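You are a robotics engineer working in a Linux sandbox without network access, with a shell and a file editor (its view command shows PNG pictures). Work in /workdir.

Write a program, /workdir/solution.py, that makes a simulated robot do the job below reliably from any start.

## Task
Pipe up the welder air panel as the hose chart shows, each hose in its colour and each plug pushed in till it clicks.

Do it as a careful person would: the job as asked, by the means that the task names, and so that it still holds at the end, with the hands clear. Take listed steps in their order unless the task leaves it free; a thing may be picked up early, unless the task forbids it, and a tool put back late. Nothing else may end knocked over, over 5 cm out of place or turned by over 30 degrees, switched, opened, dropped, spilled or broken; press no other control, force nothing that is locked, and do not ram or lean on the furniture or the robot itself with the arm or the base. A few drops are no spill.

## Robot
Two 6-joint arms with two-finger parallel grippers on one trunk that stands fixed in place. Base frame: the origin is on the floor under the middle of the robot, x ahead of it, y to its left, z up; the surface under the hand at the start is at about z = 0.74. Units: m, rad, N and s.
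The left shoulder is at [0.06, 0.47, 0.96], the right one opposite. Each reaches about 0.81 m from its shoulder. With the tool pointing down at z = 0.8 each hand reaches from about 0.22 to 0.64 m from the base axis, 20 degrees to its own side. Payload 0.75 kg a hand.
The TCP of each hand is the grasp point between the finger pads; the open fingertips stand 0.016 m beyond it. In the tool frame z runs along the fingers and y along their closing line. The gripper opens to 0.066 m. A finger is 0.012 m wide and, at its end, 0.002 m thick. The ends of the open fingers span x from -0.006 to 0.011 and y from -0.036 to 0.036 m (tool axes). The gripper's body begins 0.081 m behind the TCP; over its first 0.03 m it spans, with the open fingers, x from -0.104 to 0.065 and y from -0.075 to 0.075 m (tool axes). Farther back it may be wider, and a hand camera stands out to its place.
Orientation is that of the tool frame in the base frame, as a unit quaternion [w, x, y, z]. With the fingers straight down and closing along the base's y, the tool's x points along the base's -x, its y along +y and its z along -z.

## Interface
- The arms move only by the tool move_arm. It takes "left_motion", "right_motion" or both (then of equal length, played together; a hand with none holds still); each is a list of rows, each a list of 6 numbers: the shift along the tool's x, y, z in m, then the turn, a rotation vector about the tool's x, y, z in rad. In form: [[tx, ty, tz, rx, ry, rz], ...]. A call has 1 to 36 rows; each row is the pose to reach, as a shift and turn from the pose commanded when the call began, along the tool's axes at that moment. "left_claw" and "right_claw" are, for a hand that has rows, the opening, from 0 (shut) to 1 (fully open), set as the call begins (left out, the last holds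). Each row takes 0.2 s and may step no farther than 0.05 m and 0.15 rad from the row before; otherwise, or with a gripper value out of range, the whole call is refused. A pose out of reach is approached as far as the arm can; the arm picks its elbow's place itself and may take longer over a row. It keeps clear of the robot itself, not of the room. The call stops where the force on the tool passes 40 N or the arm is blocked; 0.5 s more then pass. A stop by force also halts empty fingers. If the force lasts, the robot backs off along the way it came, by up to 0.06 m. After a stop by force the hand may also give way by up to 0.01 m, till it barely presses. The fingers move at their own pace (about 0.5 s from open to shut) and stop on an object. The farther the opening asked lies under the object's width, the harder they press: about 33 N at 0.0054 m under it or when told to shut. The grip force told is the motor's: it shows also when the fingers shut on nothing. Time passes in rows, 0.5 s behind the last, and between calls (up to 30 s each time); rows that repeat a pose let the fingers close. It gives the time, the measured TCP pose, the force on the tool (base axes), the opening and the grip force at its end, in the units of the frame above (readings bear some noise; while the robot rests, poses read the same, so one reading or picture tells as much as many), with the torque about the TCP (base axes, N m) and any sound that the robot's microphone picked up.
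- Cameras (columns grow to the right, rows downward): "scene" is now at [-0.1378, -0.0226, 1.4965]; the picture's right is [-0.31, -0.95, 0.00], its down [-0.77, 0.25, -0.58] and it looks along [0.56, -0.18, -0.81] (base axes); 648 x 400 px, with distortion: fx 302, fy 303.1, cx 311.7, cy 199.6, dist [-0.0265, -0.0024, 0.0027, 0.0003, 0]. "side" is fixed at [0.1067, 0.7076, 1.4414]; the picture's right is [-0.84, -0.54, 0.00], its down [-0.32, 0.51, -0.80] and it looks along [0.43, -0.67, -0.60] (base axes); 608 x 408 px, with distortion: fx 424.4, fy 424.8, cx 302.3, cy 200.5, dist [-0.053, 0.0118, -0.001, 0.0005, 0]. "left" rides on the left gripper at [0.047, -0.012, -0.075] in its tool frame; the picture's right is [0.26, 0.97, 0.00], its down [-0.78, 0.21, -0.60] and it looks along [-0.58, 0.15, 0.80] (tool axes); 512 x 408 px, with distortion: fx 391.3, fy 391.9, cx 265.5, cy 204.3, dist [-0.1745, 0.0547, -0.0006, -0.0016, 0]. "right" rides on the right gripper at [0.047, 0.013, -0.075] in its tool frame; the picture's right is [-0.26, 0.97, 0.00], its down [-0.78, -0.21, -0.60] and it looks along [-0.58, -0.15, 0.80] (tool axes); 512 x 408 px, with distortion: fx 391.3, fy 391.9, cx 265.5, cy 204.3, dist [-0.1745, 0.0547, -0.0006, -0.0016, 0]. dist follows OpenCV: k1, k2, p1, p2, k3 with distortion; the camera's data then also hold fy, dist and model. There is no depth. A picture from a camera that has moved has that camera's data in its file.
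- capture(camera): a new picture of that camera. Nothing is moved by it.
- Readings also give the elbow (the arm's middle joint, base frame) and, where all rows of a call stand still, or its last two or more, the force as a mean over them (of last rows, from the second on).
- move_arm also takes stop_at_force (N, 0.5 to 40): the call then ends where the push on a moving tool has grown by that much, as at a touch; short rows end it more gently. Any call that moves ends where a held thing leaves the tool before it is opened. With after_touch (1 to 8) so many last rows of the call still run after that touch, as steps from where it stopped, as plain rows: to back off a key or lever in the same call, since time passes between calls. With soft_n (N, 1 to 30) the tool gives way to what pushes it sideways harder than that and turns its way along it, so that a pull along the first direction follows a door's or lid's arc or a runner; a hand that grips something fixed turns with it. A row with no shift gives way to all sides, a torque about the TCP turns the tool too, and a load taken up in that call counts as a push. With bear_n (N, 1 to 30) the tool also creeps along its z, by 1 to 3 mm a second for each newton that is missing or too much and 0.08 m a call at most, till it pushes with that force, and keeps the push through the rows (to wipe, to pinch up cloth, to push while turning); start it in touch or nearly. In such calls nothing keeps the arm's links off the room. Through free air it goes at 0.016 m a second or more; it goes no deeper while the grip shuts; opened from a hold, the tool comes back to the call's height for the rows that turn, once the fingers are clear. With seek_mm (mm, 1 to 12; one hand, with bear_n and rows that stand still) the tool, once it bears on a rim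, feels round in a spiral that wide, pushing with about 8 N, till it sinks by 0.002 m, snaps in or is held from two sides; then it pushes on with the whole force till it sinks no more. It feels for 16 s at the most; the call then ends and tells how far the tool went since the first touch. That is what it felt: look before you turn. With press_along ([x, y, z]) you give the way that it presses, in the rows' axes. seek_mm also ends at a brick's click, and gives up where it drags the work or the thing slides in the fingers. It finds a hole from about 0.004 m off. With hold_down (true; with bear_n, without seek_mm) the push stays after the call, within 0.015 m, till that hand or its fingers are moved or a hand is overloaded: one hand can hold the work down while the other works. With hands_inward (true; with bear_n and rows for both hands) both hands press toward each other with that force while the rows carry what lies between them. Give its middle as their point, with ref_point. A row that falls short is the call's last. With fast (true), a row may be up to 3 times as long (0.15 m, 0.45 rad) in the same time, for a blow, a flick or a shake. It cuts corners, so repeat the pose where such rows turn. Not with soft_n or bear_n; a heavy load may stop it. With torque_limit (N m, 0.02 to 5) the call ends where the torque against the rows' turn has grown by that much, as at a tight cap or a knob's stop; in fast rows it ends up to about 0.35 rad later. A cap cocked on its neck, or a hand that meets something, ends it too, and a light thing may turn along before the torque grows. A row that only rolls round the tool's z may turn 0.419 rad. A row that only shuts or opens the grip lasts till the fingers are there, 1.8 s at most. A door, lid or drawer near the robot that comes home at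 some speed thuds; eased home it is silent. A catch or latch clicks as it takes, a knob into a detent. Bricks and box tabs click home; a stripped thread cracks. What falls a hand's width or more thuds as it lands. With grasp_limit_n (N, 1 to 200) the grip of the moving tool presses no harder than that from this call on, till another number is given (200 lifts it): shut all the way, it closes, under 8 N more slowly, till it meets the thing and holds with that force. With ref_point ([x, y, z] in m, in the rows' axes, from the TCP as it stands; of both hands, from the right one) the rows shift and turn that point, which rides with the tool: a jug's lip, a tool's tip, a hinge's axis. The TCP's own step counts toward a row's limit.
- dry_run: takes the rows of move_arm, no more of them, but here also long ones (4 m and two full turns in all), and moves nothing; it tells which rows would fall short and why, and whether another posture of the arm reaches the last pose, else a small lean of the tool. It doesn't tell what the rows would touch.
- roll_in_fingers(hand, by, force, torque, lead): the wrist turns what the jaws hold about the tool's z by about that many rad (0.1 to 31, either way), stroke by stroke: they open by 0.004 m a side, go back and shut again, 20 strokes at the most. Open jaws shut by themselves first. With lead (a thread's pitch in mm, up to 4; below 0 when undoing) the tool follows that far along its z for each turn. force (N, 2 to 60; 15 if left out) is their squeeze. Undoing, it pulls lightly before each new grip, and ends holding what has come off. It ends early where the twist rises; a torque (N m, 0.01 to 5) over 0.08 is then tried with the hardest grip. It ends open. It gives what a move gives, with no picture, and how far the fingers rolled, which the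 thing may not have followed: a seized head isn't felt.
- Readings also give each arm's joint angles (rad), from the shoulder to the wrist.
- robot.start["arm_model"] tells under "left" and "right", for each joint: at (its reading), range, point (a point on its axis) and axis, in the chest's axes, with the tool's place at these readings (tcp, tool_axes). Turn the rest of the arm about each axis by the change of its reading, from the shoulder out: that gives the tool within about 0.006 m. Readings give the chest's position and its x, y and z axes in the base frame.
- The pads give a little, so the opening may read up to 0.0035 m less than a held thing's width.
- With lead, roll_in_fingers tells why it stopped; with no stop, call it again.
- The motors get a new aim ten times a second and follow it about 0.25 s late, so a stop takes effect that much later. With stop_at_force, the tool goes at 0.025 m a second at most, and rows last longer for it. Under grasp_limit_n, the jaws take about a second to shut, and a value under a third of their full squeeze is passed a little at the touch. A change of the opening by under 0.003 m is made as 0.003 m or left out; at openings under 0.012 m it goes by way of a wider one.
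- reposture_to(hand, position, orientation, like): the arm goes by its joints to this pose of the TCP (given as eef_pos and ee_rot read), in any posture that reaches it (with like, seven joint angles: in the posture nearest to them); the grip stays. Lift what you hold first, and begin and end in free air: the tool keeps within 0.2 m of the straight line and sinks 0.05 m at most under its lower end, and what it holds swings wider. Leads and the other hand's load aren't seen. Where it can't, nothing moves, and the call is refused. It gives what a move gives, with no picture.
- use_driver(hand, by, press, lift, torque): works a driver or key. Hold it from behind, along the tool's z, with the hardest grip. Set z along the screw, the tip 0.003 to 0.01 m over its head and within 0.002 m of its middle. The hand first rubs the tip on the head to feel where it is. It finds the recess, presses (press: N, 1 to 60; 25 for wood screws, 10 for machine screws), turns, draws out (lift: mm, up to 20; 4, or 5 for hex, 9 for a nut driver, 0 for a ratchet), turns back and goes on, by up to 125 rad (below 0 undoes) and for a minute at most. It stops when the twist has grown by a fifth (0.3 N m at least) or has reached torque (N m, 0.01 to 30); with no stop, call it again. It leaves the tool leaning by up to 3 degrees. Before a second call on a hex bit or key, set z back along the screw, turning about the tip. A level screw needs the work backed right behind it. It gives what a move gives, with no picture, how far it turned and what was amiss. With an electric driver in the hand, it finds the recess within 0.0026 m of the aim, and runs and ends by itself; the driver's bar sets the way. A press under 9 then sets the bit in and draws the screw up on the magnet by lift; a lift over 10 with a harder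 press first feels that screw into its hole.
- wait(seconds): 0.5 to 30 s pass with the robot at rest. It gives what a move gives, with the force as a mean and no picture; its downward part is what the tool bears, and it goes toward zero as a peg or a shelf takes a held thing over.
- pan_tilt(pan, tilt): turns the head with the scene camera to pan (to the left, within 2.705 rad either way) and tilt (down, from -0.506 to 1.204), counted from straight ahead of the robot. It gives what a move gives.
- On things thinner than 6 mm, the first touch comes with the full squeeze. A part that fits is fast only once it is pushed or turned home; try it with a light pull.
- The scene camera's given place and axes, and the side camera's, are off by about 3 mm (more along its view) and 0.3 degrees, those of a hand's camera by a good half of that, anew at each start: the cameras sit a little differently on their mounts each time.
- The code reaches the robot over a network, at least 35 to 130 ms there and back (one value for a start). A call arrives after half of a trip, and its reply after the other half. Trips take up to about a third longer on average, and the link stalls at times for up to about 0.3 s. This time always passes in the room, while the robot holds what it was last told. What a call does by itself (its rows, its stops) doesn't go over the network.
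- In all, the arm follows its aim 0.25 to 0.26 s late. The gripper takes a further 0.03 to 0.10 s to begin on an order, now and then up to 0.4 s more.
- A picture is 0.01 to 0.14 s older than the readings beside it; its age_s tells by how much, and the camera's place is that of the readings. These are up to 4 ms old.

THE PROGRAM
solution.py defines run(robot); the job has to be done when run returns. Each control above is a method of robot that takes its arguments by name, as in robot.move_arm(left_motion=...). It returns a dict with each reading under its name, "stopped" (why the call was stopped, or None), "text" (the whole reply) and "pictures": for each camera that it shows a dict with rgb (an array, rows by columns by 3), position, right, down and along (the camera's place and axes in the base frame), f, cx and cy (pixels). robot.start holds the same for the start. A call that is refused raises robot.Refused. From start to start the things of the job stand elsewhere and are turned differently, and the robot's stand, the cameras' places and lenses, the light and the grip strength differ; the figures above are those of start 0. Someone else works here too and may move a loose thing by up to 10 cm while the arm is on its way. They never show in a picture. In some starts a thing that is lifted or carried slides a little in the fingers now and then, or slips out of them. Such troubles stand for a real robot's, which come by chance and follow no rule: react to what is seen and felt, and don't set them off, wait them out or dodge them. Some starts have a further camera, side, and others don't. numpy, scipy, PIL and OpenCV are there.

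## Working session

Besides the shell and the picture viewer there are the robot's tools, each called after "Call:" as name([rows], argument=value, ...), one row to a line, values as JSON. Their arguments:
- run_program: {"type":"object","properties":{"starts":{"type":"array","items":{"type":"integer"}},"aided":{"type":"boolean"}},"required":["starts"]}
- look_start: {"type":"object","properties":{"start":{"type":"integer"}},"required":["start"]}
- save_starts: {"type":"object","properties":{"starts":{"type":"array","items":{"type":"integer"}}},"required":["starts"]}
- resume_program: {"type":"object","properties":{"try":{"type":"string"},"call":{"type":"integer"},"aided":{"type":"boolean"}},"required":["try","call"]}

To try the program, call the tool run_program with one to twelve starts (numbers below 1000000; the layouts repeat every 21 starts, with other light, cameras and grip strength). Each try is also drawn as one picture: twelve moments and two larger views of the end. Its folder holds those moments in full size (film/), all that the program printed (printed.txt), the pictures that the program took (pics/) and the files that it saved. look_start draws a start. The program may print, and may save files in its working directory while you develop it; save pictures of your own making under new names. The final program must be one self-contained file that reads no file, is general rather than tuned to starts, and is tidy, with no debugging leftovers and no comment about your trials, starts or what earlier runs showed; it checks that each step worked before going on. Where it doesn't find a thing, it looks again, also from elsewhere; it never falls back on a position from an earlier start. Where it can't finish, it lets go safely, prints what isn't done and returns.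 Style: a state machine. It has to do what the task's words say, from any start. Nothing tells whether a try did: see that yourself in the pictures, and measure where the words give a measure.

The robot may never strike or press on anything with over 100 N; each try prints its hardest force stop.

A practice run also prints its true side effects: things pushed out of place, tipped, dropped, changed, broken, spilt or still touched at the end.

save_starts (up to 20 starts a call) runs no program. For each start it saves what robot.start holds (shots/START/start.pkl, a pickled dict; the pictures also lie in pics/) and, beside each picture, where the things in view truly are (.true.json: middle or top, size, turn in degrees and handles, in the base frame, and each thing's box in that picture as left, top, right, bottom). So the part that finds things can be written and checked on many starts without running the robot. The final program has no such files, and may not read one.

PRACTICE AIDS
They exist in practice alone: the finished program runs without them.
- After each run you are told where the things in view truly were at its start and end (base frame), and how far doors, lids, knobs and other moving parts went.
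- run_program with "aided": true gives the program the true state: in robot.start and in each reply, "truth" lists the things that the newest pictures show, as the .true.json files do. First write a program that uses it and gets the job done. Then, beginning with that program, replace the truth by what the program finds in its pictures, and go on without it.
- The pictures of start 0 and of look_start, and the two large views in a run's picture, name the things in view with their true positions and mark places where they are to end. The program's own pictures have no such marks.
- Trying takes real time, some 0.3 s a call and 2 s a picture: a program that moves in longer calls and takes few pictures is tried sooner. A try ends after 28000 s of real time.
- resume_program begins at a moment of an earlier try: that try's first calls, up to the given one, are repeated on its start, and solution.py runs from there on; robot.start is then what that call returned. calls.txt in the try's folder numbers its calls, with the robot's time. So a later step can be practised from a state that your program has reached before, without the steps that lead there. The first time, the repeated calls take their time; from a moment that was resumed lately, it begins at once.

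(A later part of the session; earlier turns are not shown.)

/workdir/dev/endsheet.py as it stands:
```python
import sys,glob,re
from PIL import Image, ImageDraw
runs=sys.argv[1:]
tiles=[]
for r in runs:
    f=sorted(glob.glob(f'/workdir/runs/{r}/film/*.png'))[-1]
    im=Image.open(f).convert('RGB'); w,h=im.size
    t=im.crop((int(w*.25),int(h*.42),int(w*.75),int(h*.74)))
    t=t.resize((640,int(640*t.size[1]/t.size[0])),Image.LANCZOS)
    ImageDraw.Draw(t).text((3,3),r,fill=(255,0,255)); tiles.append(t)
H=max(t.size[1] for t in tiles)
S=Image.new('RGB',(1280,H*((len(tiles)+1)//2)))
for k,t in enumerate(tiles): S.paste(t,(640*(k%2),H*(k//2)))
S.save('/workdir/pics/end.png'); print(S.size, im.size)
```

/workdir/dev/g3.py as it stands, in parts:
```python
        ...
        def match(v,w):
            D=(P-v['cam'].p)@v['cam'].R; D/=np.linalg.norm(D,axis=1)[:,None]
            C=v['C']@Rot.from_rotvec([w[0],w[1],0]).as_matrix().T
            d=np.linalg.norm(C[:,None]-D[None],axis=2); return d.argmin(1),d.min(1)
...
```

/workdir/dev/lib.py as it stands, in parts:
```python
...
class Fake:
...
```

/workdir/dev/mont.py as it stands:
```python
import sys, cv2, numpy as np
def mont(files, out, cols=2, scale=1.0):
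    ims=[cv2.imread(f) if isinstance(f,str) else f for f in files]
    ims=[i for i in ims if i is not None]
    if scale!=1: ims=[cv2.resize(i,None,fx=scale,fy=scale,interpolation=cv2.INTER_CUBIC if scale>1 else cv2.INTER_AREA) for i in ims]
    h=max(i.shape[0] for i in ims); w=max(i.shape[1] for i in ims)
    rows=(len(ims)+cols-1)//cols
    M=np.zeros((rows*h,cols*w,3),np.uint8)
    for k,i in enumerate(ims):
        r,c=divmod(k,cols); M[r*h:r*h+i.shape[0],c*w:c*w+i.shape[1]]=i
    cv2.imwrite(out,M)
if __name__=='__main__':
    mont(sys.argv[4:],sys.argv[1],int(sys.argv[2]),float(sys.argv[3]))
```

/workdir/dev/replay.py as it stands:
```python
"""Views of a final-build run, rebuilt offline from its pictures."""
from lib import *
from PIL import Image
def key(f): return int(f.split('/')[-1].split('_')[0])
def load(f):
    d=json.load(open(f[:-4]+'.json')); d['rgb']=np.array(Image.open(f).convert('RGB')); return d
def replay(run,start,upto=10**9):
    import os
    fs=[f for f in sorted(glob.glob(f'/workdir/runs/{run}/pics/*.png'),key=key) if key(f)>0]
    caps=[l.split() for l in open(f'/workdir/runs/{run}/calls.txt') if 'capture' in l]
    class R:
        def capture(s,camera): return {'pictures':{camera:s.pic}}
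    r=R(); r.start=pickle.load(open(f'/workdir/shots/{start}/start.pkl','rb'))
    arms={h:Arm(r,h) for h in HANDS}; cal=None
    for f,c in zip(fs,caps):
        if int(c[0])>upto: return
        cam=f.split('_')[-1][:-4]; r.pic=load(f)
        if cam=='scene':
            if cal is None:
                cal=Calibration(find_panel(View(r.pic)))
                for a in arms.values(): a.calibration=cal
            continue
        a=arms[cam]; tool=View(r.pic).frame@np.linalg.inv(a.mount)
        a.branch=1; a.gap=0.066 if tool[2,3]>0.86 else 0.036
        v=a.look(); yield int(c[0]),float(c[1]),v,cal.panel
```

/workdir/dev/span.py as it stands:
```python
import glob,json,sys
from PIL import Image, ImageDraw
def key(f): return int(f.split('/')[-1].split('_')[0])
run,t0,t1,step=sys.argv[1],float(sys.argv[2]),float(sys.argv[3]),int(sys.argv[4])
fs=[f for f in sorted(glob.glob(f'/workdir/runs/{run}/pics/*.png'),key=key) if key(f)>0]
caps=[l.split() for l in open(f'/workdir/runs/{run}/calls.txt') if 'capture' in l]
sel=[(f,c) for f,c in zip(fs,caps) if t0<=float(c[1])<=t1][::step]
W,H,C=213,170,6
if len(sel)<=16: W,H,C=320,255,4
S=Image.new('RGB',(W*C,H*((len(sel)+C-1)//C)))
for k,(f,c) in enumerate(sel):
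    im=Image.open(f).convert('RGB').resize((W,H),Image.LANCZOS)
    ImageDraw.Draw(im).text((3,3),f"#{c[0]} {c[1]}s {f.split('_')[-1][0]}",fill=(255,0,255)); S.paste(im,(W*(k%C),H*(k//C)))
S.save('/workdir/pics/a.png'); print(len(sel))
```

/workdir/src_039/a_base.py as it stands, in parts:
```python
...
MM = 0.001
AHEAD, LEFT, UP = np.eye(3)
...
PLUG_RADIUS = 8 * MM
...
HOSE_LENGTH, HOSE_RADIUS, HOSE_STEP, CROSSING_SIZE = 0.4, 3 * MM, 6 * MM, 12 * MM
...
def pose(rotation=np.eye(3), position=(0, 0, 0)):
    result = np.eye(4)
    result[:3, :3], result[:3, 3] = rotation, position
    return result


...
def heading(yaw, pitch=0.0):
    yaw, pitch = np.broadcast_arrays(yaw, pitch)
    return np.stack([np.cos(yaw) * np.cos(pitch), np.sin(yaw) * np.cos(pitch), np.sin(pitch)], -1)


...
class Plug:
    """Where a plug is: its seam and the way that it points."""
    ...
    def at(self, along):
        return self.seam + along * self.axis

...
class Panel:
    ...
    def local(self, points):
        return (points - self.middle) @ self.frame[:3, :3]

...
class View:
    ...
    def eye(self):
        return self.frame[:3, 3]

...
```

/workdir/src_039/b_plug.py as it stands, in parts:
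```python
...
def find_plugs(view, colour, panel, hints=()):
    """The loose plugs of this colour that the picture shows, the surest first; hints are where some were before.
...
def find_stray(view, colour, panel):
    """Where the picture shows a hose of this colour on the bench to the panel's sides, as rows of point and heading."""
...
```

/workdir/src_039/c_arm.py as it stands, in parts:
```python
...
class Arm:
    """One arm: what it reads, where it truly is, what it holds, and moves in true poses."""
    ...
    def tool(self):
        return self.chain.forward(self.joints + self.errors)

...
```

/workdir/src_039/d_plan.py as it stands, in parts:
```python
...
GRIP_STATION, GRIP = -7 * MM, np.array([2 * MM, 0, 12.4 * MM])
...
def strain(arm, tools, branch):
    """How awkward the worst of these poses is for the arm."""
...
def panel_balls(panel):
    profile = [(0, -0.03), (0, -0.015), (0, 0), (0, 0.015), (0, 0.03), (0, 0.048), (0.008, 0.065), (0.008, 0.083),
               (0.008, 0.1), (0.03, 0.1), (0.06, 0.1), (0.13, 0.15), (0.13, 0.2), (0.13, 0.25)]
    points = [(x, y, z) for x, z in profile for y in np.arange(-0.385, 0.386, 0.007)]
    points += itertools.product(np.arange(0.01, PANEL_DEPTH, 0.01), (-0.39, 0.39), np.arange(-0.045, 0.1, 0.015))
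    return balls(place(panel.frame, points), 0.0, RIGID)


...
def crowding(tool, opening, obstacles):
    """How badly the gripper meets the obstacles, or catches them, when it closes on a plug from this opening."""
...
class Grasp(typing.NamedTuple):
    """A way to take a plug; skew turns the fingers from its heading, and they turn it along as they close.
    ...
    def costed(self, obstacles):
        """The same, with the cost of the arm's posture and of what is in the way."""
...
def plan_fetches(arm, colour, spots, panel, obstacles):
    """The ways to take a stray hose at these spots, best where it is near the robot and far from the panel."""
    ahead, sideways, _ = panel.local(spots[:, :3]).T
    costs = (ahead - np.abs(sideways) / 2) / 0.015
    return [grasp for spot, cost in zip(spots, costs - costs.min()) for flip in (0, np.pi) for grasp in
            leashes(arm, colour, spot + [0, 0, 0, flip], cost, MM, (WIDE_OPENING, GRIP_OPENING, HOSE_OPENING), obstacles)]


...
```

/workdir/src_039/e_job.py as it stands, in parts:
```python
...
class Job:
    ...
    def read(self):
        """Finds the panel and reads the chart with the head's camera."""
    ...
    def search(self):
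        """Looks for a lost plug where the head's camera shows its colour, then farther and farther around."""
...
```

View /workdir/pics/a.png

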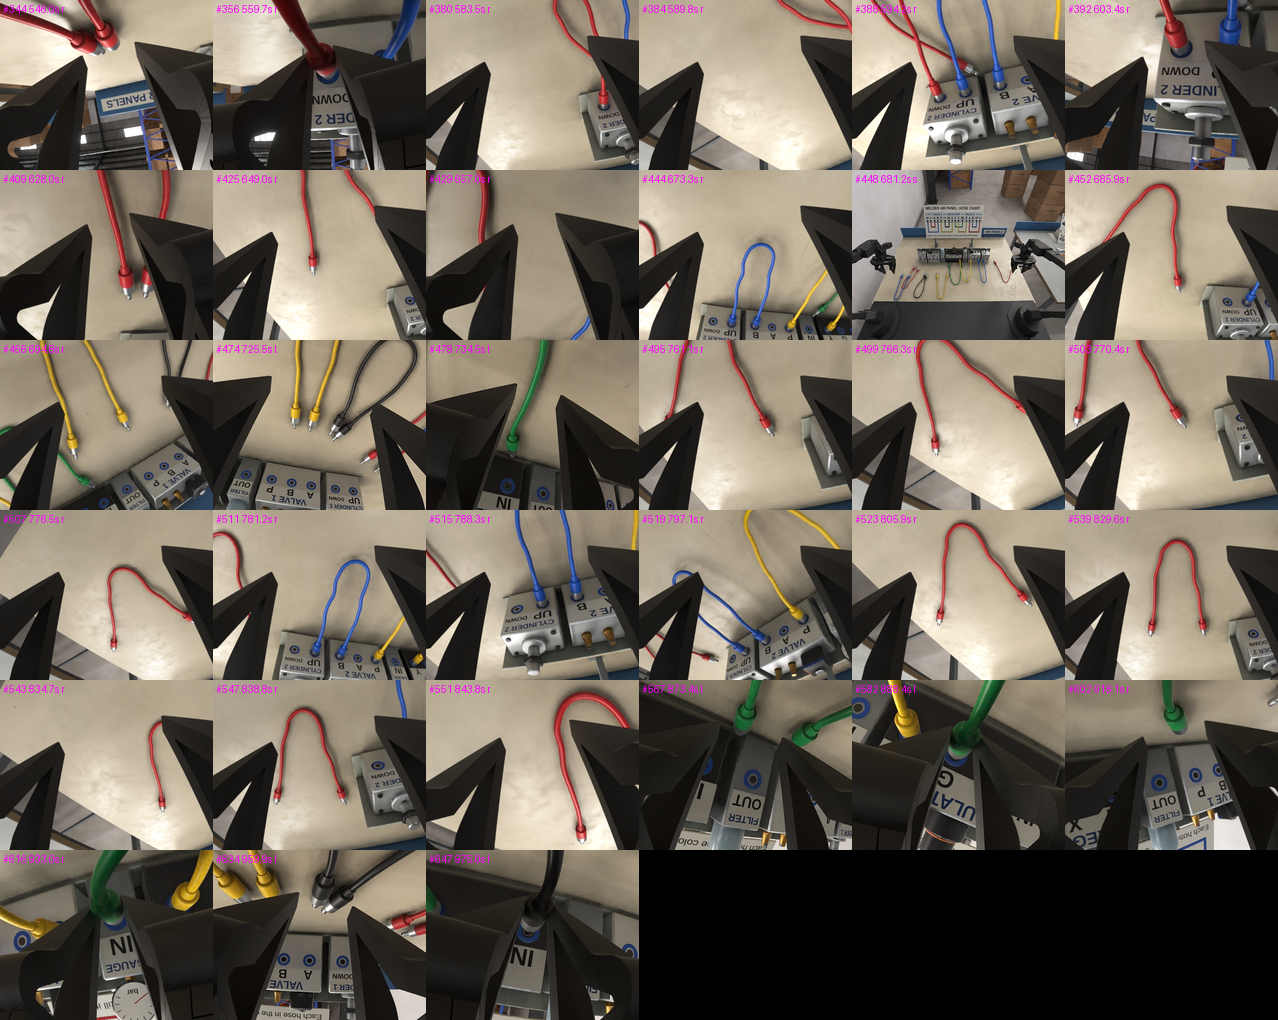

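```bash
cd /workdir && python dev/span.py 041_start192 1235 1345 1
```

```text
25
```

Call:
save_starts(starts=[192])

```text
shots/192: start.pkl, pics/000_scene.true.json, pics/000_right.true.json, pics/000_left.true.json, pics/000_side.true.json
```

View /workdir/pics/a.png

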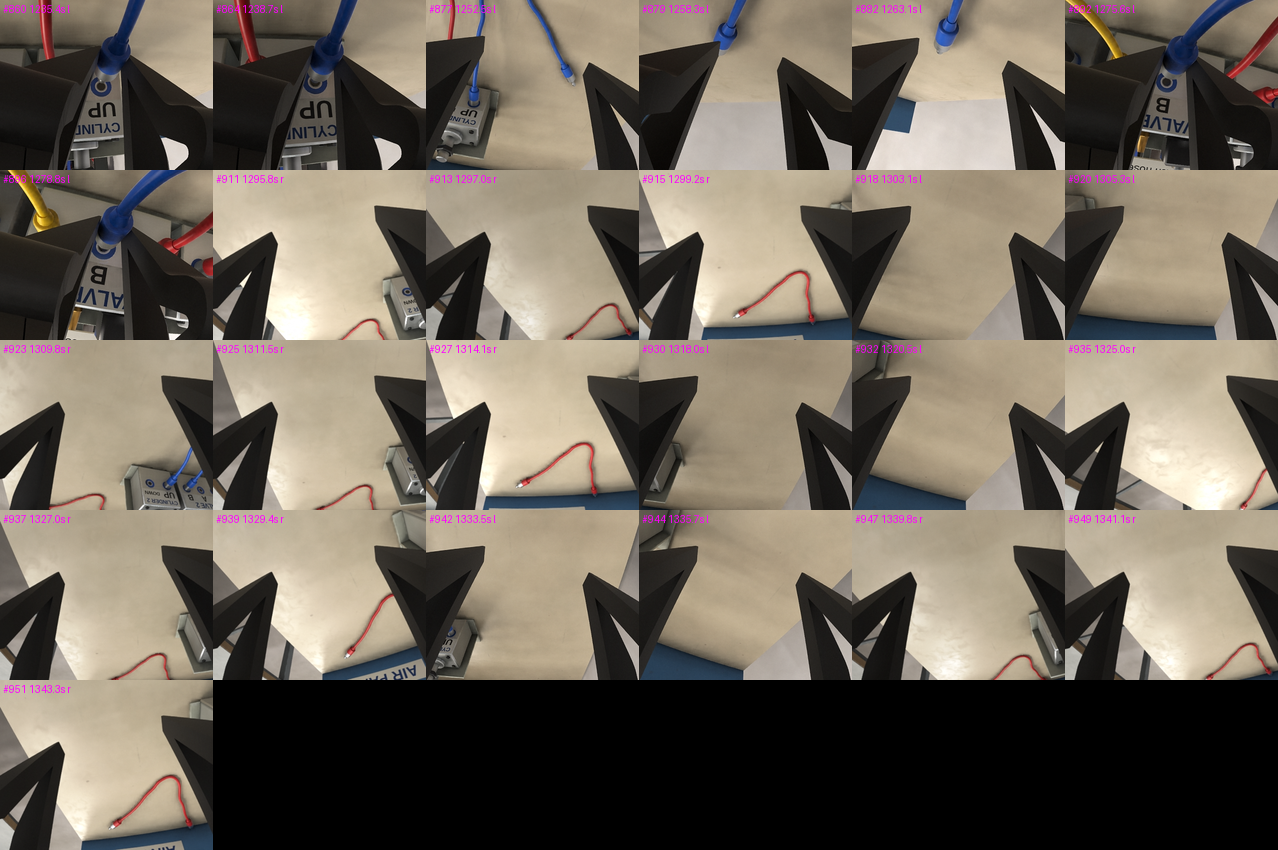

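```bash
cd /workdir/dev && cat > r192.py <<'P'
from replay import *
import replay as R
keep={}
for c,t,v,panel in replay('041_start192',192,952):
    if 403<=c<=552 or c>=911: keep[c]=(t,v,panel)
pickle.dump({c:x for c,x in keep.items() if c>=911 or c>=495 or 405<=c<=454},open('/tmp/v192.pkl','wb'))
P
python r192.py; cat > r192b.py <<'P'
from lib import *
V=pickle.load(open('/tmp/v192.pkl','rb'))
start=pickle.load(open('/workdir/shots/192/start.pkl','rb'))
arm=Arm(Fake(start),'right')
for c,(t,v,panel) in V.items():
    if v.eye[1]>0: continue
    spots=find_stray(v,'red',panel); ps=find_plugs(v,'red',panel)
    txt='#%d t%.0f z%.2f '%(c,t,v.tool[2,3])+' '.join('P%s/%d'%((panel.local(p.seam)[:2]*1000).round().astype(int).tolist(),np.degrees(np.arctan2(p.axis[1],p.axis[0]))) for p in ps)
    if len(spots):
        loc=panel.local(spots[:,:3]); k=loc[:,0].argmin()
        gs=plan_fetches(arm,'red',spots,panel,panel_balls(panel)); g=min(gs,key=lambda g:g.cost)
        txt+=' | %d spots, nearest %s, far %d; best cost %.1f at %s yaw %d tilt %.2f open %d'%(len(spots),(loc[k,:2]*1000).round(),loc[:,0].max()*1000,g.cost,(panel.local(g.target.at(GRIP_STATION))[:2]*1000).round(),np.degrees(np.arctan2(g.target.axis[1],g.target.axis[0])),g.tilt,g.opening*1000)
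    print(txt)
print(panel.middle)
P
python r192b.py
```

```text
#407 t623 z0.91 P[-126, -363]/2 P[-121, -387]/12 | 7 spots, nearest [-276. -416.], far -178; best cost 1.4 at [-276. -416.] yaw 0 tilt 0.00 open 44
#409 t628 z0.80 P[-120, -387]/11 P[-125, -363]/2 | 3 spots, nearest [-228. -412.], far -189; best cost 0.2 at [-228. -412.] yaw 12 tilt 0.00 open 44
#423 t648 z0.91 P[-115, -527]/-11 | 11 spots, nearest [-260. -500.], far -148; best cost 1.0 at [-260. -500.] yaw -24 tilt 0.00 open 44
#425 t649 z0.91 P[-112, -527]/-12 | 14 spots, nearest [-264. -496.], far -139; best cost 1.2 at [-264. -496.] yaw -11 tilt 0.00 open 44
#427 t651 z0.91 P[-162, -331]/46 | 14 spots, nearest [-294. -448.], far -172; best cost 1.9 at [-282. -488.] yaw -24 tilt 0.00 open 44
#429 t657 z0.80  | 4 spots, nearest [-260. -462.], far -221; best cost 1.1 at [-260. -462.] yaw 36 tilt 0.00 open 44
#442 t671 z0.91 P[-16, -461]/12 | 12 spots, nearest [-208. -514.], far -43; best cost 0.0 at [-208. -514.] yaw -72 tilt 0.00 open 44
#444 t673 z0.91  | 4 spots, nearest [-186. -486.], far -143; best cost 0.0 at [-186. -486.] yaw 36 tilt 0.00 open 44
#446 t678 z0.91 P[-49, -631]/-42 | 24 spots, nearest [-190. -492.], far -23; best cost 0.0 at [-190. -506.] yaw 108 tilt 0.00 open 44
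#450 t683 z0.91 P[-48, -630]/-41 | 15 spots, nearest [-160. -540.], far -32; best cost 0.0 at [-160. -540.] yaw -47 tilt 0.00 open 44
#452 t686 z0.91  | 21 spots, nearest [-192. -500.], far -25; best cost 0.0 at [-186. -514.] yaw 119 tilt 0.00 open 44
#454 t689 z0.91 P[-48, -631]/-43 | 22 spots, nearest [-188. -488.], far -39; best cost 0.0 at [-188. -510.] yaw 119 tilt 0.00 open 44
#495 t761 z0.91  | 17 spots, nearest [-162. -536.], far -27; best cost 0.0 at [-162. -536.] yaw -47 tilt 0.00 open 44
#497 t763 z0.91  | 16 spots, nearest [-154. -474.], far -27; best cost 0.0 at [-140. -556.] yaw -36 tilt 0.00 open 44
#499 t766 z0.91 P[-48, -631]/-42 | 19 spots, nearest [-186. -514.], far -42; best cost 0.0 at [-186. -514.] yaw 119 tilt 0.00 open 44
#503 t770 z0.91 P[-48, -631]/-43 | 14 spots, nearest [-148. -550.], far -25; best cost 0.0 at [-148. -550.] yaw -36 tilt 0.00 open 44
#505 t773 z0.91 P[-49, -631]/-45 | 22 spots, nearest [-190. -506.], far -31; best cost 0.0 at [-190. -506.] yaw 108 tilt 0.00 open 44
#507 t776 z0.91 P[-48, -632]/-43 | 21 spots, nearest [-190. -492.], far -45; best cost 0.0 at [-188. -510.] yaw 119 tilt 0.00 open 44
#509 t779 z0.91 P[-49, -631]/-45 | 25 spots, nearest [-190. -506.], far -25; best cost 0.0 at [-184. -518.] yaw -47 tilt 0.00 open 44
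#511 t781 z0.91  | 8 spots, nearest [-192. -500.], far -105; best cost 0.0 at [-192. -500.] yaw 96 tilt 0.00 open 44
#513 t785 z0.91 P[-48, -631]/-45 | 15 spots, nearest [-186. -514.], far -67; best cost 0.0 at [-186. -514.] yaw 119 tilt 0.00 open 44
#515 t788 z0.91  | 5 spots, nearest [-106. -476.], far -55; best cost 0.0 at [-106. -476.] yaw 12 tilt 0.00 open 44
#517 t792 z0.91 P[-49, -631]/-44 | 6 spots, nearest [-142. -552.], far -73; best cost 0.0 at [-142. -552.] yaw -36 tilt 0.00 open 44
#519 t797 z0.91  | 1 spots, nearest [ -30. -466.], far -30; best cost 1.8 at [ -30. -466.] yaw 12 tilt 0.00 open 48
#521 t803 z0.91 
#523 t806 z0.93 P[-48, -631]/-43 | 22 spots, nearest [-190. -492.], far -25; best cost 0.0 at [-188. -510.] yaw 119 tilt 0.00 open 44
#525 t812 z0.80  | 8 spots, nearest [-192. -500.], far -99; best cost 0.0 at [-188. -512.] yaw 119 tilt 0.00 open 44
#539 t830 z0.91  | 23 spots, nearest [-184. -470.], far -19; best cost 0.0 at [-182. -482.] yaw 119 tilt 0.00 open 44
#541 t832 z0.91  | 17 spots, nearest [-164. -464.], far 2; best cost 0.0 at [-158. -482.] yaw 132 tilt 0.00 open 44
#543 t835 z0.91  | 10 spots, nearest [-130. -472.], far 0; best cost 0.0 at [-130. -472.] yaw 119 tilt 0.00 open 44
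#547 t839 z0.91  | 22 spots, nearest [ -96. -446.], far 65; best cost 0.0 at [ -94. -460.] yaw 119 tilt 0.00 open 44
#549 t841 z0.93  | 20 spots, nearest [ -76. -442.], far 90; best cost 0.0 at [ -74. -458.] yaw 119 tilt 0.00 open 44
#551 t844 z0.80  | 14 spots, nearest [ -48. -450.], far 78; best cost 0.0 at [ -42. -462.] yaw 132 tilt 0.00 open 44
#911 t1296 z0.91  | 14 spots, nearest [ 158. -438.], far 239; best cost inf at [ 174. -408.] yaw 24 tilt 0.00 open 44
#913 t1297 z0.93  | 16 spots, nearest [ 156. -434.], far 258; best cost inf at [ 226. -402.] yaw 0 tilt 0.00 open 44
#915 t1299 z0.93  | 16 spots, nearest [ 156. -430.], far 258; best cost inf at [ 204. -402.] yaw 0 tilt 0.00 open 44
#923 t1310 z0.91  | 14 spots, nearest [ 156. -430.], far 252; best cost inf at [ 214. -402.] yaw 0 tilt 0.00 open 44
#925 t1312 z0.93  | 16 spots, nearest [ 156. -430.], far 256; best cost inf at [ 184. -404.] yaw 12 tilt 0.00 open 44
#927 t1314 z0.93  | 14 spots, nearest [ 156. -430.], far 256; best cost inf at [ 184. -404.] yaw 12 tilt 0.00 open 44
#935 t1325 z0.91  | 6 spots, nearest [ 188. -470.], far 256; best cost inf at [ 232. -506.] yaw 144 tilt 0.00 open 44
#937 t1327 z0.93  | 16 spots, nearest [ 156. -430.], far 258; best cost inf at [ 214. -402.] yaw 0 tilt 0.00 open 44
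#939 t1329 z0.93  | 9 spots, nearest [ 162. -446.], far 254; best cost inf at [ 162. -446.] yaw 119 tilt 0.00 open 44
#947 t1340 z0.91  | 14 spots, nearest [ 158. -432.], far 248; best cost inf at [ 174. -408.] yaw 24 tilt 0.00 open 44
#949 t1341 z0.93  | 16 spots, nearest [ 156. -434.], far 254; best cost inf at [ 182. -406.] yaw 12 tilt 0.00 open 44
#951 t1343 z0.93  | 15 spots, nearest [ 156. -430.], far 258; best cost inf at [ 216. -402.] yaw 0 tilt 0.00 open 44
[0.5568 0.0036 0.79  ]
```

```bash
cd /workdir/dev && cat xr.py; grep -n "EXTRA_PLACEHOLDER" -B12 -A16 tail.py; cat > r192c.py <<'P'
from lib import *
V=pickle.load(open('/tmp/v192.pkl','rb'))
start=pickle.load(open('/workdir/shots/192/start.pkl','rb'))
arm=Arm(Fake(start),'right'); print(arm.chain.upper,arm.chain.fore,arm.chain.hand)
t,v,panel=V[951]; spots=find_stray(v,'red',panel); ob=panel_balls(panel)
for spot in spots[np.argsort(spots[:,1])]:
    res=[]
    for flip in (0,np.pi):
        axis=heading(spot[3]+flip)
        target=Plug('red',spot[:3]+(PLUG_RADIUS-HOSE_RADIUS)*UP-GRIP_STATION*axis,axis)
        for tilt,roll,skew in itertools.product((0,.25,.5,.75,1.0),(0,-.2,.2,-.4,.4),(0,-.4,.4,-.7,.7)):
            g=Grasp(0,arm,1,tilt,roll,skew,0.03,target,MM); tool=g.pose()
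            res.append((g.costed(ob).cost,strain(arm,[tool],1),crowding(tool,0.03,ob),tilt,roll,skew))
    res=np.array(res); k=res[:,0].argmin()
    print((panel.local(spot[:3])[:2]*1000).round(),int(np.degrees(spot[3])),'best',res[k].round(2),'reachable',np.isfinite(res[:,1]).sum(),'free',np.isfinite(res[:,1]+res[:,2]).sum())
P
python r192c.py
```

```text
_ST={'stopped': None, 'text': 'clock: 0.0\nleft_eef_pos: [0.2868, 0.0432, 1.0665]\nleft_ee_rot: [-0.004, 0.001, 1.0, 0.006]\nleft_ft_force: [-0.5, -0.1, -0.3]\nleft_wrist_torque: [-0.06, 0.0, 0.0]\nleft_finger_gap: 0.066\nleft_gripper_force: 0.0\nleft_joint angles: [1.082, 0.492, 0.0, 0.843, 0.002, 1.82, 1.08]\nleft_elbow: [0.1508, 0.2981, 1.196]\nright_eef_pos: [0.3475, -0.2323, 1.0377]\nright_ee_rot: [-0.005, -0.001, 1.0, -0.003]\nright_ft_force: [-0.3, 0.1, -0.4]\nright_wrist_torque: [-0.01, -0.01, 0.0]\nright_finger_gap: 0.066\nright_gripper_force: 0.1\nright_joint angles: [0.689, 0.054, 0.0, 1.58, 0.003, 1.52, 0.686]\nright_elbow: [0.1179, -0.4219, 1.2559]\nchest position: [0.0001, 0.0, 0.9598]\nchest axes: [[1.0, -0.0002, 0.0], [0.0002, 1.0, 0.0], [0.0, 0.0, 1.0]]\nhead pan, tilt: [-0.229, 0.911]', 'clock': 0.0, 'left_eef_pos': [0.2868, 0.0432, 1.0665], 'left_ee_rot': [-0.004, 0.001, 1.0, 0.006], 'left_ft_force': [-0.5, -0.1, -0.3], 'left_wrist_torque': [-0.06, 0.0, 0.0], 'left_finger_gap': 0.066, 'left_gripper_force': 0.0, 'left_joint angles': [1.082, 0.492, 0.0, 0.843, 0.002, 1.82, 1.08], 'left_elbow': [0.1508, 0.2981, 1.196], 'right_eef_pos': [0.3475, -0.2323, 1.0377], 'right_ee_rot': [-0.005, -0.001, 1.0, -0.003], 'right_ft_force': [-0.3, 0.1, -0.4], 'right_wrist_torque': [-0.01, -0.01, 0.0], 'right_finger_gap': 0.066, 'right_gripper_force': 0.1, 'right_joint angles': [0.689, 0.054, 0.0, 1.58, 0.003, 1.52,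 0.686], 'right_elbow': [0.1179, -0.4219, 1.2559], 'chest position': [0.0001, 0.0, 0.9598], 'chest axes': [[1.0, -0.0002, 0.0], [0.0002, 1.0, 0.0], [0.0, 0.0, 1.0]], 'head pan, tilt': [-0.229, 0.911], 'arm_model': {'left': {'at': [1.08158, 0.49271, 0.0, 0.8423, 0.00244, 1.82108, 1.07949], 'range': [[-3.05433, 3.05433], [-1.81514, 1.22173], [0.0, 0.0], [0.03491, 3.10669], [-3.05433, 3.05433], [-1.8326, 2.19911], [-3.05433, 3.05433]], 'point': [[0.06, 0.47, -0.0481], [0.06, 0.47, 0.0], [0.06, 0.47, 0.0], [0.1514, 0.2984, 0.2361], [0.2427, 0.1268, 0.2829], [0.2884, 0.041, 0.3062], [0.2875, 0.0422, 0.2015]], 'axis': [[0.0, 0.0, -1.0], [0.8827, 0.47, 0.0], [0.0, 0.0, 0.0], [0.8827, 0.47, 0.0], [-0.457, 0.8582, -0.2337], [0.8829, 0.4695, -0.0024], [0.0089, -0.0115, 0.9999]], 'slides': [False, False, False, False, False, False, False], 'tcp': [0.2868, 0.0433, 0.1065], 'tool_axes': [[-1.0, 0.0017, 0.0081], [0.0018, 0.9999, 0.0115], [-0.0081, 0.0115, -0.9999]]}, 'right': {'at': [0.68941, 0.0548, 0.0, 1.579, 0.00297, 1.51931, 0.68661], 'range': [[-3.05433, 3.05433], [-1.81514, 1.22173], [0.0, 0.0], [0.03491, 3.10669], [-3.05433, 3.05433], [-1.8326, 2.19911], [-3.05433, 3.05433]], 'point': [[0.06, -0.47, -0.048], [0.06, -0.47, 0.0], [0.06, -0.47, 0.0], [0.1186, -0.4217, 0.2963], [0.2726, -0.2948, 0.2837], [0.3496, -0.2313, 0.2774], [0.3485, -0.2318, 0.1726]], 'axis': [[0.0, 0.0, 1.0], [-0.636, 0.7717, 0.0], [0.0, 0.0, 0.0], [-0.636, 0.7717, 0.0], [0.7701, 0.6348, -0.063], [-0.6359, 0.7718, 0.0029], [-0.0108, -0.0051, -0.9999]], 'slides': [False, False, False, False, False, False, False], 'tcp': [0.3475, -0.2323, 0.0776], 'tool_axes': [[-0.9999, -0.0018, 0.01], [-0.0019, 1.0, -0.0051], [-0.01, -0.0051, -0.9999]]}}, 'pictures': {'scene': {'position': [-0.1341, -0.0169, 1.4992], 'right':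 [-0.2269, -0.9739, 0.0], 'down': [-0.77, 0.1794, -0.6123], 'along': [0.5963, -0.139, -0.7906], 'f': 307.5, 'cx': 311.7, 'cy': 199.6, 'fy': 308.7, 'dist': [-0.0265, -0.0024, 0.0027, 0.0003, 0.0], 'model': 'radial', 'age_s': 0.047, 'rgb': [[[0, 0, 0], [0, 0, 0], [0, 0, 0], [0, 0, 0], [0, 0, 0], [0, 0, 0], [0, 0, 0], [0, 0, 0]], [[0, 0, 0], [0, 0, 0], [0, 0, 0], [0, 0, 0], [0, 0, 0], [0, 0, 0], [0, 0, 0], [0, 0, 0]], [[0, 0, 0], [0, 0, 0], [0, 0, 0], [0, 0, 0], [0, 0, 0], [0, 0, 0], [0, 0, 0], [0, 0, 0]], [[0, 0, 0], [0, 0, 0], [0, 0, 0], [0, 0, 0], [0, 0, 0], [0, 0, 0], [0, 0, 0], [0, 0, 0]], [[0, 0, 0], [0, 0, 0], [0, 0, 0], [0, 0, 0], [0, 0, 0], [0, 0, 0], [0, 0, 0], [0, 0, 0]], [[0, 0, 0], [0, 0, 0], [0, 0, 0], [0, 0, 0], [0, 0, 0], [0, 0, 0], [0, 0, 0], [0, 0, 0]], [[0, 0, 0], [0, 0, 0], [0, 0, 0], [0, 0, 0], [0, 0, 0], [0, 0, 0], [0, 0, 0], [0, 0, 0]], [[0, 0, 0], [0, 0, 0], [0, 0, 0], [0, 0, 0], [0, 0, 0], [0, 0, 0], [0, 0, 0], [0, 0, 0]]]}, 'right': {'position': [0.3003, -0.2187, 1.1144], 'right': [0.2548, 0.967, -0.0094], 'down': [0.7813, -0.2001, 0.5913], 'along': [0.5698, -0.158, -0.8064], 'f': 391.3, 'cx': 265.5, 'cy': 204.3, 'fy': 391.9, 'dist': [-0.1745, 0.0547, -0.0006, -0.0016, 0.0], 'model': 'radial', 'age_s': 0.034, 'rgb': [[[0, 0, 0], [0, 0, 0], [0, 0, 0], [0, 0, 0], [0, 0, 0], [0, 0, 0], [0, 0, 0], [0, 0, 0]], [[0, 0, 0], [0, 0, 0], [0, 0, 0], [0, 0, 0], [0, 0, 0], [0, 0, 0], [0, 0, 0], [0, 0, 0]], [[0, 0, 0], [0, 0, 0], [0, 0, 0], [0, 0, 0], [0, 0, 0], [0, 0, 0], [0, 0, 0], [0, 0, 0]], [[0, 0, 0], [0, 0, 0], [0, 0, 0], [0, 0, 0], [0, 0, 0], [0, 0, 0], [0, 0, 0], [0, 0, 0]], [[0, 0, 0], [0, 0, 0], [0, 0, 0], [0, 0, 0], [0, 0, 0], [0, 0, 0], [0, 0, 0], [0, 0, 0]], [[0, 0, 0], [0, 0, 0], [0, 0, 0], [0, 0, 0], [0, 0, 0], [0, 0, 0], [0, 0, 0], [0, 0, 0]], [[0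, 0, 0], [0, 0, 0], [0, 0, 0], [0, 0, 0], [0, 0, 0], [0, 0, 0], [0, 0, 0], [0, 0, 0]], [[0, 0, 0], [0, 0, 0], [0, 0, 0], [0, 0, 0], [0, 0, 0], [0, 0, 0], [0, 0, 0], [0, 0, 0]]]}, 'left': {'position': [0.2391, 0.0299, 1.1421], 'right': [-0.2538, 0.9672, 0.0109], 'down': [0.7804, 0.1981, 0.593], 'along': [0.5714, 0.159, -0.8051], 'f': 391.3, 'cx': 265.5, 'cy': 204.3, 'fy': 391.9, 'dist': [-0.1745, 0.0547, -0.0006, -0.0016, 0.0], 'model': 'radial', 'age_s': 0.045, 'rgb': [[[0, 0, 0], [0, 0, 0], [0, 0, 0], [0, 0, 0], [0, 0, 0], [0, 0, 0], [0, 0, 0], [0, 0, 0]], [[0, 0, 0], [0, 0, 0], [0, 0, 0], [0, 0, 0], [0, 0, 0], [0, 0, 0], [0, 0, 0], [0, 0, 0]], [[0, 0, 0], [0, 0, 0], [0, 0, 0], [0, 0, 0], [0, 0, 0], [0, 0, 0], [0, 0, 0], [0, 0, 0]], [[0, 0, 0], [0, 0, 0], [0, 0, 0], [0, 0, 0], [0, 0, 0], [0, 0, 0], [0, 0, 0], [0, 0, 0]], [[0, 0, 0], [0, 0, 0], [0, 0, 0], [0, 0, 0], [0, 0, 0], [0, 0, 0], [0, 0, 0], [0, 0, 0]], [[0, 0, 0], [0, 0, 0], [0, 0, 0], [0, 0, 0], [0, 0, 0], [0, 0, 0], [0, 0, 0], [0, 0, 0]], [[0, 0, 0], [0, 0, 0], [0, 0, 0], [0, 0, 0], [0, 0, 0], [0, 0, 0], [0, 0, 0], [0, 0, 0]], [[0, 0, 0], [0, 0, 0], [0, 0, 0], [0, 0, 0], [0, 0, 0], [0, 0, 0], [0, 0, 0], [0, 0, 0]]]}, 'side': {'position': [0.0522, -0.7868, 1.469], 'right': [0.8377, -0.5461, 0.0], 'down': [-0.3277, -0.5026, -0.8], 'along': [0.4369, 0.6701, -0.6], 'f': 457.0, 'cx': 302.3, 'cy': 200.5, 'fy': 457.5, 'dist': [-0.053, 0.0118, -0.001, 0.0005, 0.0], 'model': 'radial', 'age_s': 0.028, 'rgb': [[[0, 0, 0], [0, 0, 0], [0, 0, 0], [0, 0, 0], [0, 0, 0], [0, 0, 0], [0, 0, 0], [0, 0, 0]], [[0, 0, 0], [0, 0, 0], [0, 0, 0], [0, 0, 0], [0, 0, 0], [0, 0, 0], [0, 0, 0], [0, 0, 0]], [[0, 0, 0], [0, 0, 0], [0, 0, 0], [0, 0, 0], [0, 0, 0], [0, 0, 0], [0, 0, 0], [0, 0, 0]], [[0, 0, 0], [0, 0, 0], [0, 0, 0], [0, 0, 0], [0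, 0, 0], [0, 0, 0], [0, 0, 0], [0, 0, 0]], [[0, 0, 0], [0, 0, 0], [0, 0, 0], [0, 0, 0], [0, 0, 0], [0, 0, 0], [0, 0, 0], [0, 0, 0]], [[0, 0, 0], [0, 0, 0], [0, 0, 0], [0, 0, 0], [0, 0, 0], [0, 0, 0], [0, 0, 0], [0, 0, 0]], [[0, 0, 0], [0, 0, 0], [0, 0, 0], [0, 0, 0], [0, 0, 0], [0, 0, 0], [0, 0, 0], [0, 0, 0]], [[0, 0, 0], [0, 0, 0], [0, 0, 0], [0, 0, 0], [0, 0, 0], [0, 0, 0], [0, 0, 0], [0, 0, 0]]]}}}
_init=Job.__init__
def _ini(j,robot):
    now=robot.start; robot.start=_ST; _init(j,robot)
    for a in j.arms: a.take(now); a.aim=a.resting(a.joints)
Job.__init__=_ini
def _read(j):
    _REC.job=j
    j.calibration=Calibration(np.zeros(4)); j.calibration.state=np.array([0.5459386212887839, -0.0996449290835054, 0.0019540600298899764, 0.7898700324183218, -0.02046294484048739, -0.006197880425830873, 0.00945786746852428, 0.04910568918436612, 0.015083732070654488, 0.009268549206452993, 2.5424027619635287e-11, 1.6095760933335295e-11, 2.8837204971253487e-12, 2.262945026499711e-11, -2.603986511560196e-11, -7.398588341735103e-13, 0.0006238019871090163, 0.0018842811745543573, 0.0009695914059900782, 0.002213872244398094, 0.0004678039259369008, -3.24752610739212e-05, 0.0053071513424710615, -0.0012644240080055863, 0.008141626005521839, -0.01447558796115186, -0.0010435237042281497, -0.021912159001335994, -3.2061962351499294e-07, -4.4806590052288166e-07, -1.284186907789777e-06, 1.2004103786196255e-07, -4.040572172453144e-06, 8.566019784157421e-07, -0.00028695283973320646, 0.0002400511215895097, -0.0019364641533267935, -0.0033144959943043613, -0.002444941372321561, -7.888263489386553e-05]); j.calibration.spread*=0.05
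    for a in j.arms: a.calibration=j.calibration
    for colour,ports in (('blue',(0,3)),('red',(1,2)),('yellow',(4,7)),('black',(5,6)),('green',(8,10)),('yellow',(9,11)),('red',(12,15)),('blue',(13,14))):
        a,b=(End(colour,p,j.panel) for p in ports); a.partner,b.partner=b,a; j.ends+=[a,b]
    E={e.port:e for e in j.ends}; j.arm=j.arms[HANDS.index('right')]
    for c,p in [('red', 1), ('red', 2), ('blue', 3), ('blue', 0), ('blue', 13), ('yellow', 7), ('yellow', 4), ('yellow', 11), ('yellow', 9), ('green', 8), ('green', 10), ('black', 5), ('black', 6)]:
        E[p].seated=E[p].clicked=True; E[p].lost=False; E[p].plug=j.panel.seated(c,p); j.entered.add(p)
    def put(p,x,y,yaw=0): E[p].plug=lying(j.panel,E[p].colour,x*MM,y*MM,np.radians(yaw)); E[p].lost=False
    put(15,-163,-428,72); put(12,-169,-479,35); e=j.end=E[14]; e.plug=j.panel.seated('blue',14); e.lost=False; e.tried=True; e.pushes=2; e.snags=e.setbacks=4; j.entered.add(14)
    return State.FIND
Job.read=_read
77-_wrap(Job, 'strays', _strayed)
78-_spot = spot_hose
79-def spot_hose(view, colour, panel, taken):
80-    r = _spot(view, colour, panel, taken); print('      SPOTS', [_n(panel.local(p)[:2], d=0) for p in r]); return r
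81-def _weighed(p, r, crossings):
82-    if r.any(): print('      BURDENS', ['%s%d under %s%d %d' % (p.hoses[a][0].colour, p.hoses[a][0].port, p.hoses[b][0].colour, p.hoses[b][0].port, r[a, b]) for a, b in zip(*np.nonzero(r))])
83-_wrap(Planner, 'weigh', _weighed)
84-_fip = find_in_port
85-def find_in_port(view, colour, panel, port):
86-    p = _fip(view, colour, panel, port)
87-    print('      NOTE port %d %s' % (port, colour), 'none' if p is None else 'depth %.1f s%.2f' % (1000 * (panel.depth(p, port) - SEATED_DEPTH), p.score))
88-    return p
89:EXTRA_PLACEHOLDER
90-def run(robot):
91-    import sys
92-    global _REC
93-    _REC = rec = _Rec(robot); t = _tm.time(); out = sys.stdout; sys.stdout = open('trace.txt', 'w'); np.set_printoptions(suppress=True, linewidth=200); err = ''
94-    try:
95-        _inner_run(rec)
96-        rec.capture(camera='scene')
97-    except Exception:
98-        print(_tb.format_exc()); err = _tb.format_exc()[-300:]
99-    finally:
100-        _pk.dump(rec.log, open('log.pkl', 'wb')); _pk.dump(rec.views, open('views.pkl', 'wb')); sys.stdout.close(); sys.stdout = out
101-        print('NOT' if not all(e.seated for e in rec.job.ends) else 'ALL', 'seated', sum(e.seated for e in rec.job.ends), 'setbacks', sum(e.setbacks for e in rec.job.ends), 'clock %.0f real %.0f' % (rec.clock, _tm.time() - t), err)
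0.30589746648182614 0.2999864830288192 0.19971642396157607
[ 258. -532.] 132 best [inf inf  0.  0.  0.  0.] reachable 0 free 0
[ 250. -522.] 132 best [inf inf  0.  0.  0.  0.] reachable 0 free 0
[ 240. -512.] 132 best [inf inf  0.  0.  0.  0.] reachable 0 free 0
[ 230. -504.] 144 best [7.14 7.14 0.   1.   0.2  0.7 ] reachable 2 free 1
[ 220. -496.] 144 best [3.22 3.22 0.   1.   0.4  0.7 ] reachable 11 free 6
[ 208. -488.] 144 best [1.53 1.53 0.   1.   0.4  0.7 ] reachable 20 free 8
[ 190. -472.] 132 best [1.4 1.4 0.  0.5 0.4 0.4] reachable 22 free 4
[ 172. -456.] 144 best [0.1  0.1  0.   0.75 0.4  0.7 ] reachable 39 free 9
[ 160. -442.] 119 best [8.29 6.07 2.21 0.   0.4  0.  ] reachable 40 free 1
[ 156. -430.] 96 best [ 1.05  1.05  0.    1.   -0.2  -0.7 ] reachable 34 free 1
[ 166. -412.] 36 best [0.54 0.54 0.   1.   0.2  0.  ] reachable 45 free 3
[ 186. -404.] 12 best [2.83 2.83 0.   1.   0.2  0.4 ] reachable 40 free 1
[ 202. -402.] 0 best [inf inf  0.  0.  0.  0.] reachable 27 free 0
[ 216. -402.] 0 best [inf inf  0.  0.  0.  0.] reachable 13 free 0
[ 230. -402.] 12 best [inf inf  0.  0.  0.  0.] reachable 0 free 0
```

```bash
cd /workdir && python - <<'P'
import re,glob
import numpy as np
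rows=[]
for f in sorted(glob.glob('runs/0[34]*_start*/trace.txt')):
    if f[5:8] not in('031','037','040'): continue
    L=open(f).read().split('\n')
    for n,l in enumerate(L):
        if l.startswith('GRASP') and 'leash' in l:
            blk=[]
            for m in L[n+1:]:
                if re.match(r'[A-Z_]+ ',m): break
                blk.append(m)
            feels=[re.search(r'z ([\d.]+) F \[(\S+) (\S+) (\S+)\]',b) for b in blk if 'feel' in b]
            miss=any('closed to 0.0' in b for b in blk)
            if feels and all(feels): rows.append((f[5:17],re.search(r'#(\d+)',l).group(1),l.split()[1],miss,len(feels),float(feels[-1].group(1)),int(feels[-1].group(4)),re.search(r'tilt (\S+)',l).group(1),re.search(r'open (\S+)',l).group(1),re.search(r' at (\S+ \S+ \S+)',l).group(1)))
print(len(rows),'misses',sum(r[3] for r in rows))
ok=np.array([r[5] for r in rows if not r[3]]); print('ok z',np.percentile(ok,[0,10,50,90,100]))
for r in rows:
    if r[3]: print(*r)
P
```

```text
261 misses 11
ok z [753.4 754.8 756.  758.  764.6]
031_start134 561 yellow9 True 4 760.8 16 0.00 27 [-103 -64 7]/85/-3
031_start143 76 red12 True 4 758.6 10 0.00 27 [-138 -71 8]/35/3
037_start152 154 black6 True 4 761.1 9 0.00 27 [-130 -66 7]/-48/-7
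037_start155 592 blue13 True 3 760.9 11 0.00 27 [-94 -220 8]/25/5
037_start157 658 blue0 True 3 761.0 14 0.00 27 [-121 353 6]/-15/1
040_start170 434 green8 True 5 759.6 17 0.00 27 [-120 -37 8]/-14/-0
040_start171 299 green8 True 6 758.5 9 0.50 22 [-45 -340 8]/-49/0
040_start172 79 green10 True 4 760.9 12 0.00 27 [-76 160 8]/-6/-0
040_start172 546 green10 True 6 759.7 11 0.50 32 [-66 -128 8]/14/0
040_start173 109 black6 True 5 759.5 14 0.00 27 [-124 -82 7]/-4/0
040_start178 97 yellow9 True 5 759.2 10 0.00 27 [-103 -45 8]/11/2
```

```bash
cd /workdir; ls; cmp solution.py solution_041.py && echo same; wc -l solution.py src/*; python dev/endsheet.py $(cd runs; ls -d 041_*)
```

```text
build.sh
dev
pics
runs
shots
solution.py
solution_038.py
solution_041.py
src
src_008
src_010
src_012
src_016
src_017
src_018
src_020
src_022
src_026
src_031
src_037
src_038
src_039
start0
same
  2302 solution.py
   238 src/a_base.py
   103 src/b_panel.py
   393 src/b_plug.py
    57 src/b_sheet.py
   318 src/c_arm.py
   568 src/d_plan.py
   625 src/e_job.py
  4604 total
(1280, 1536) (640, 400)
```

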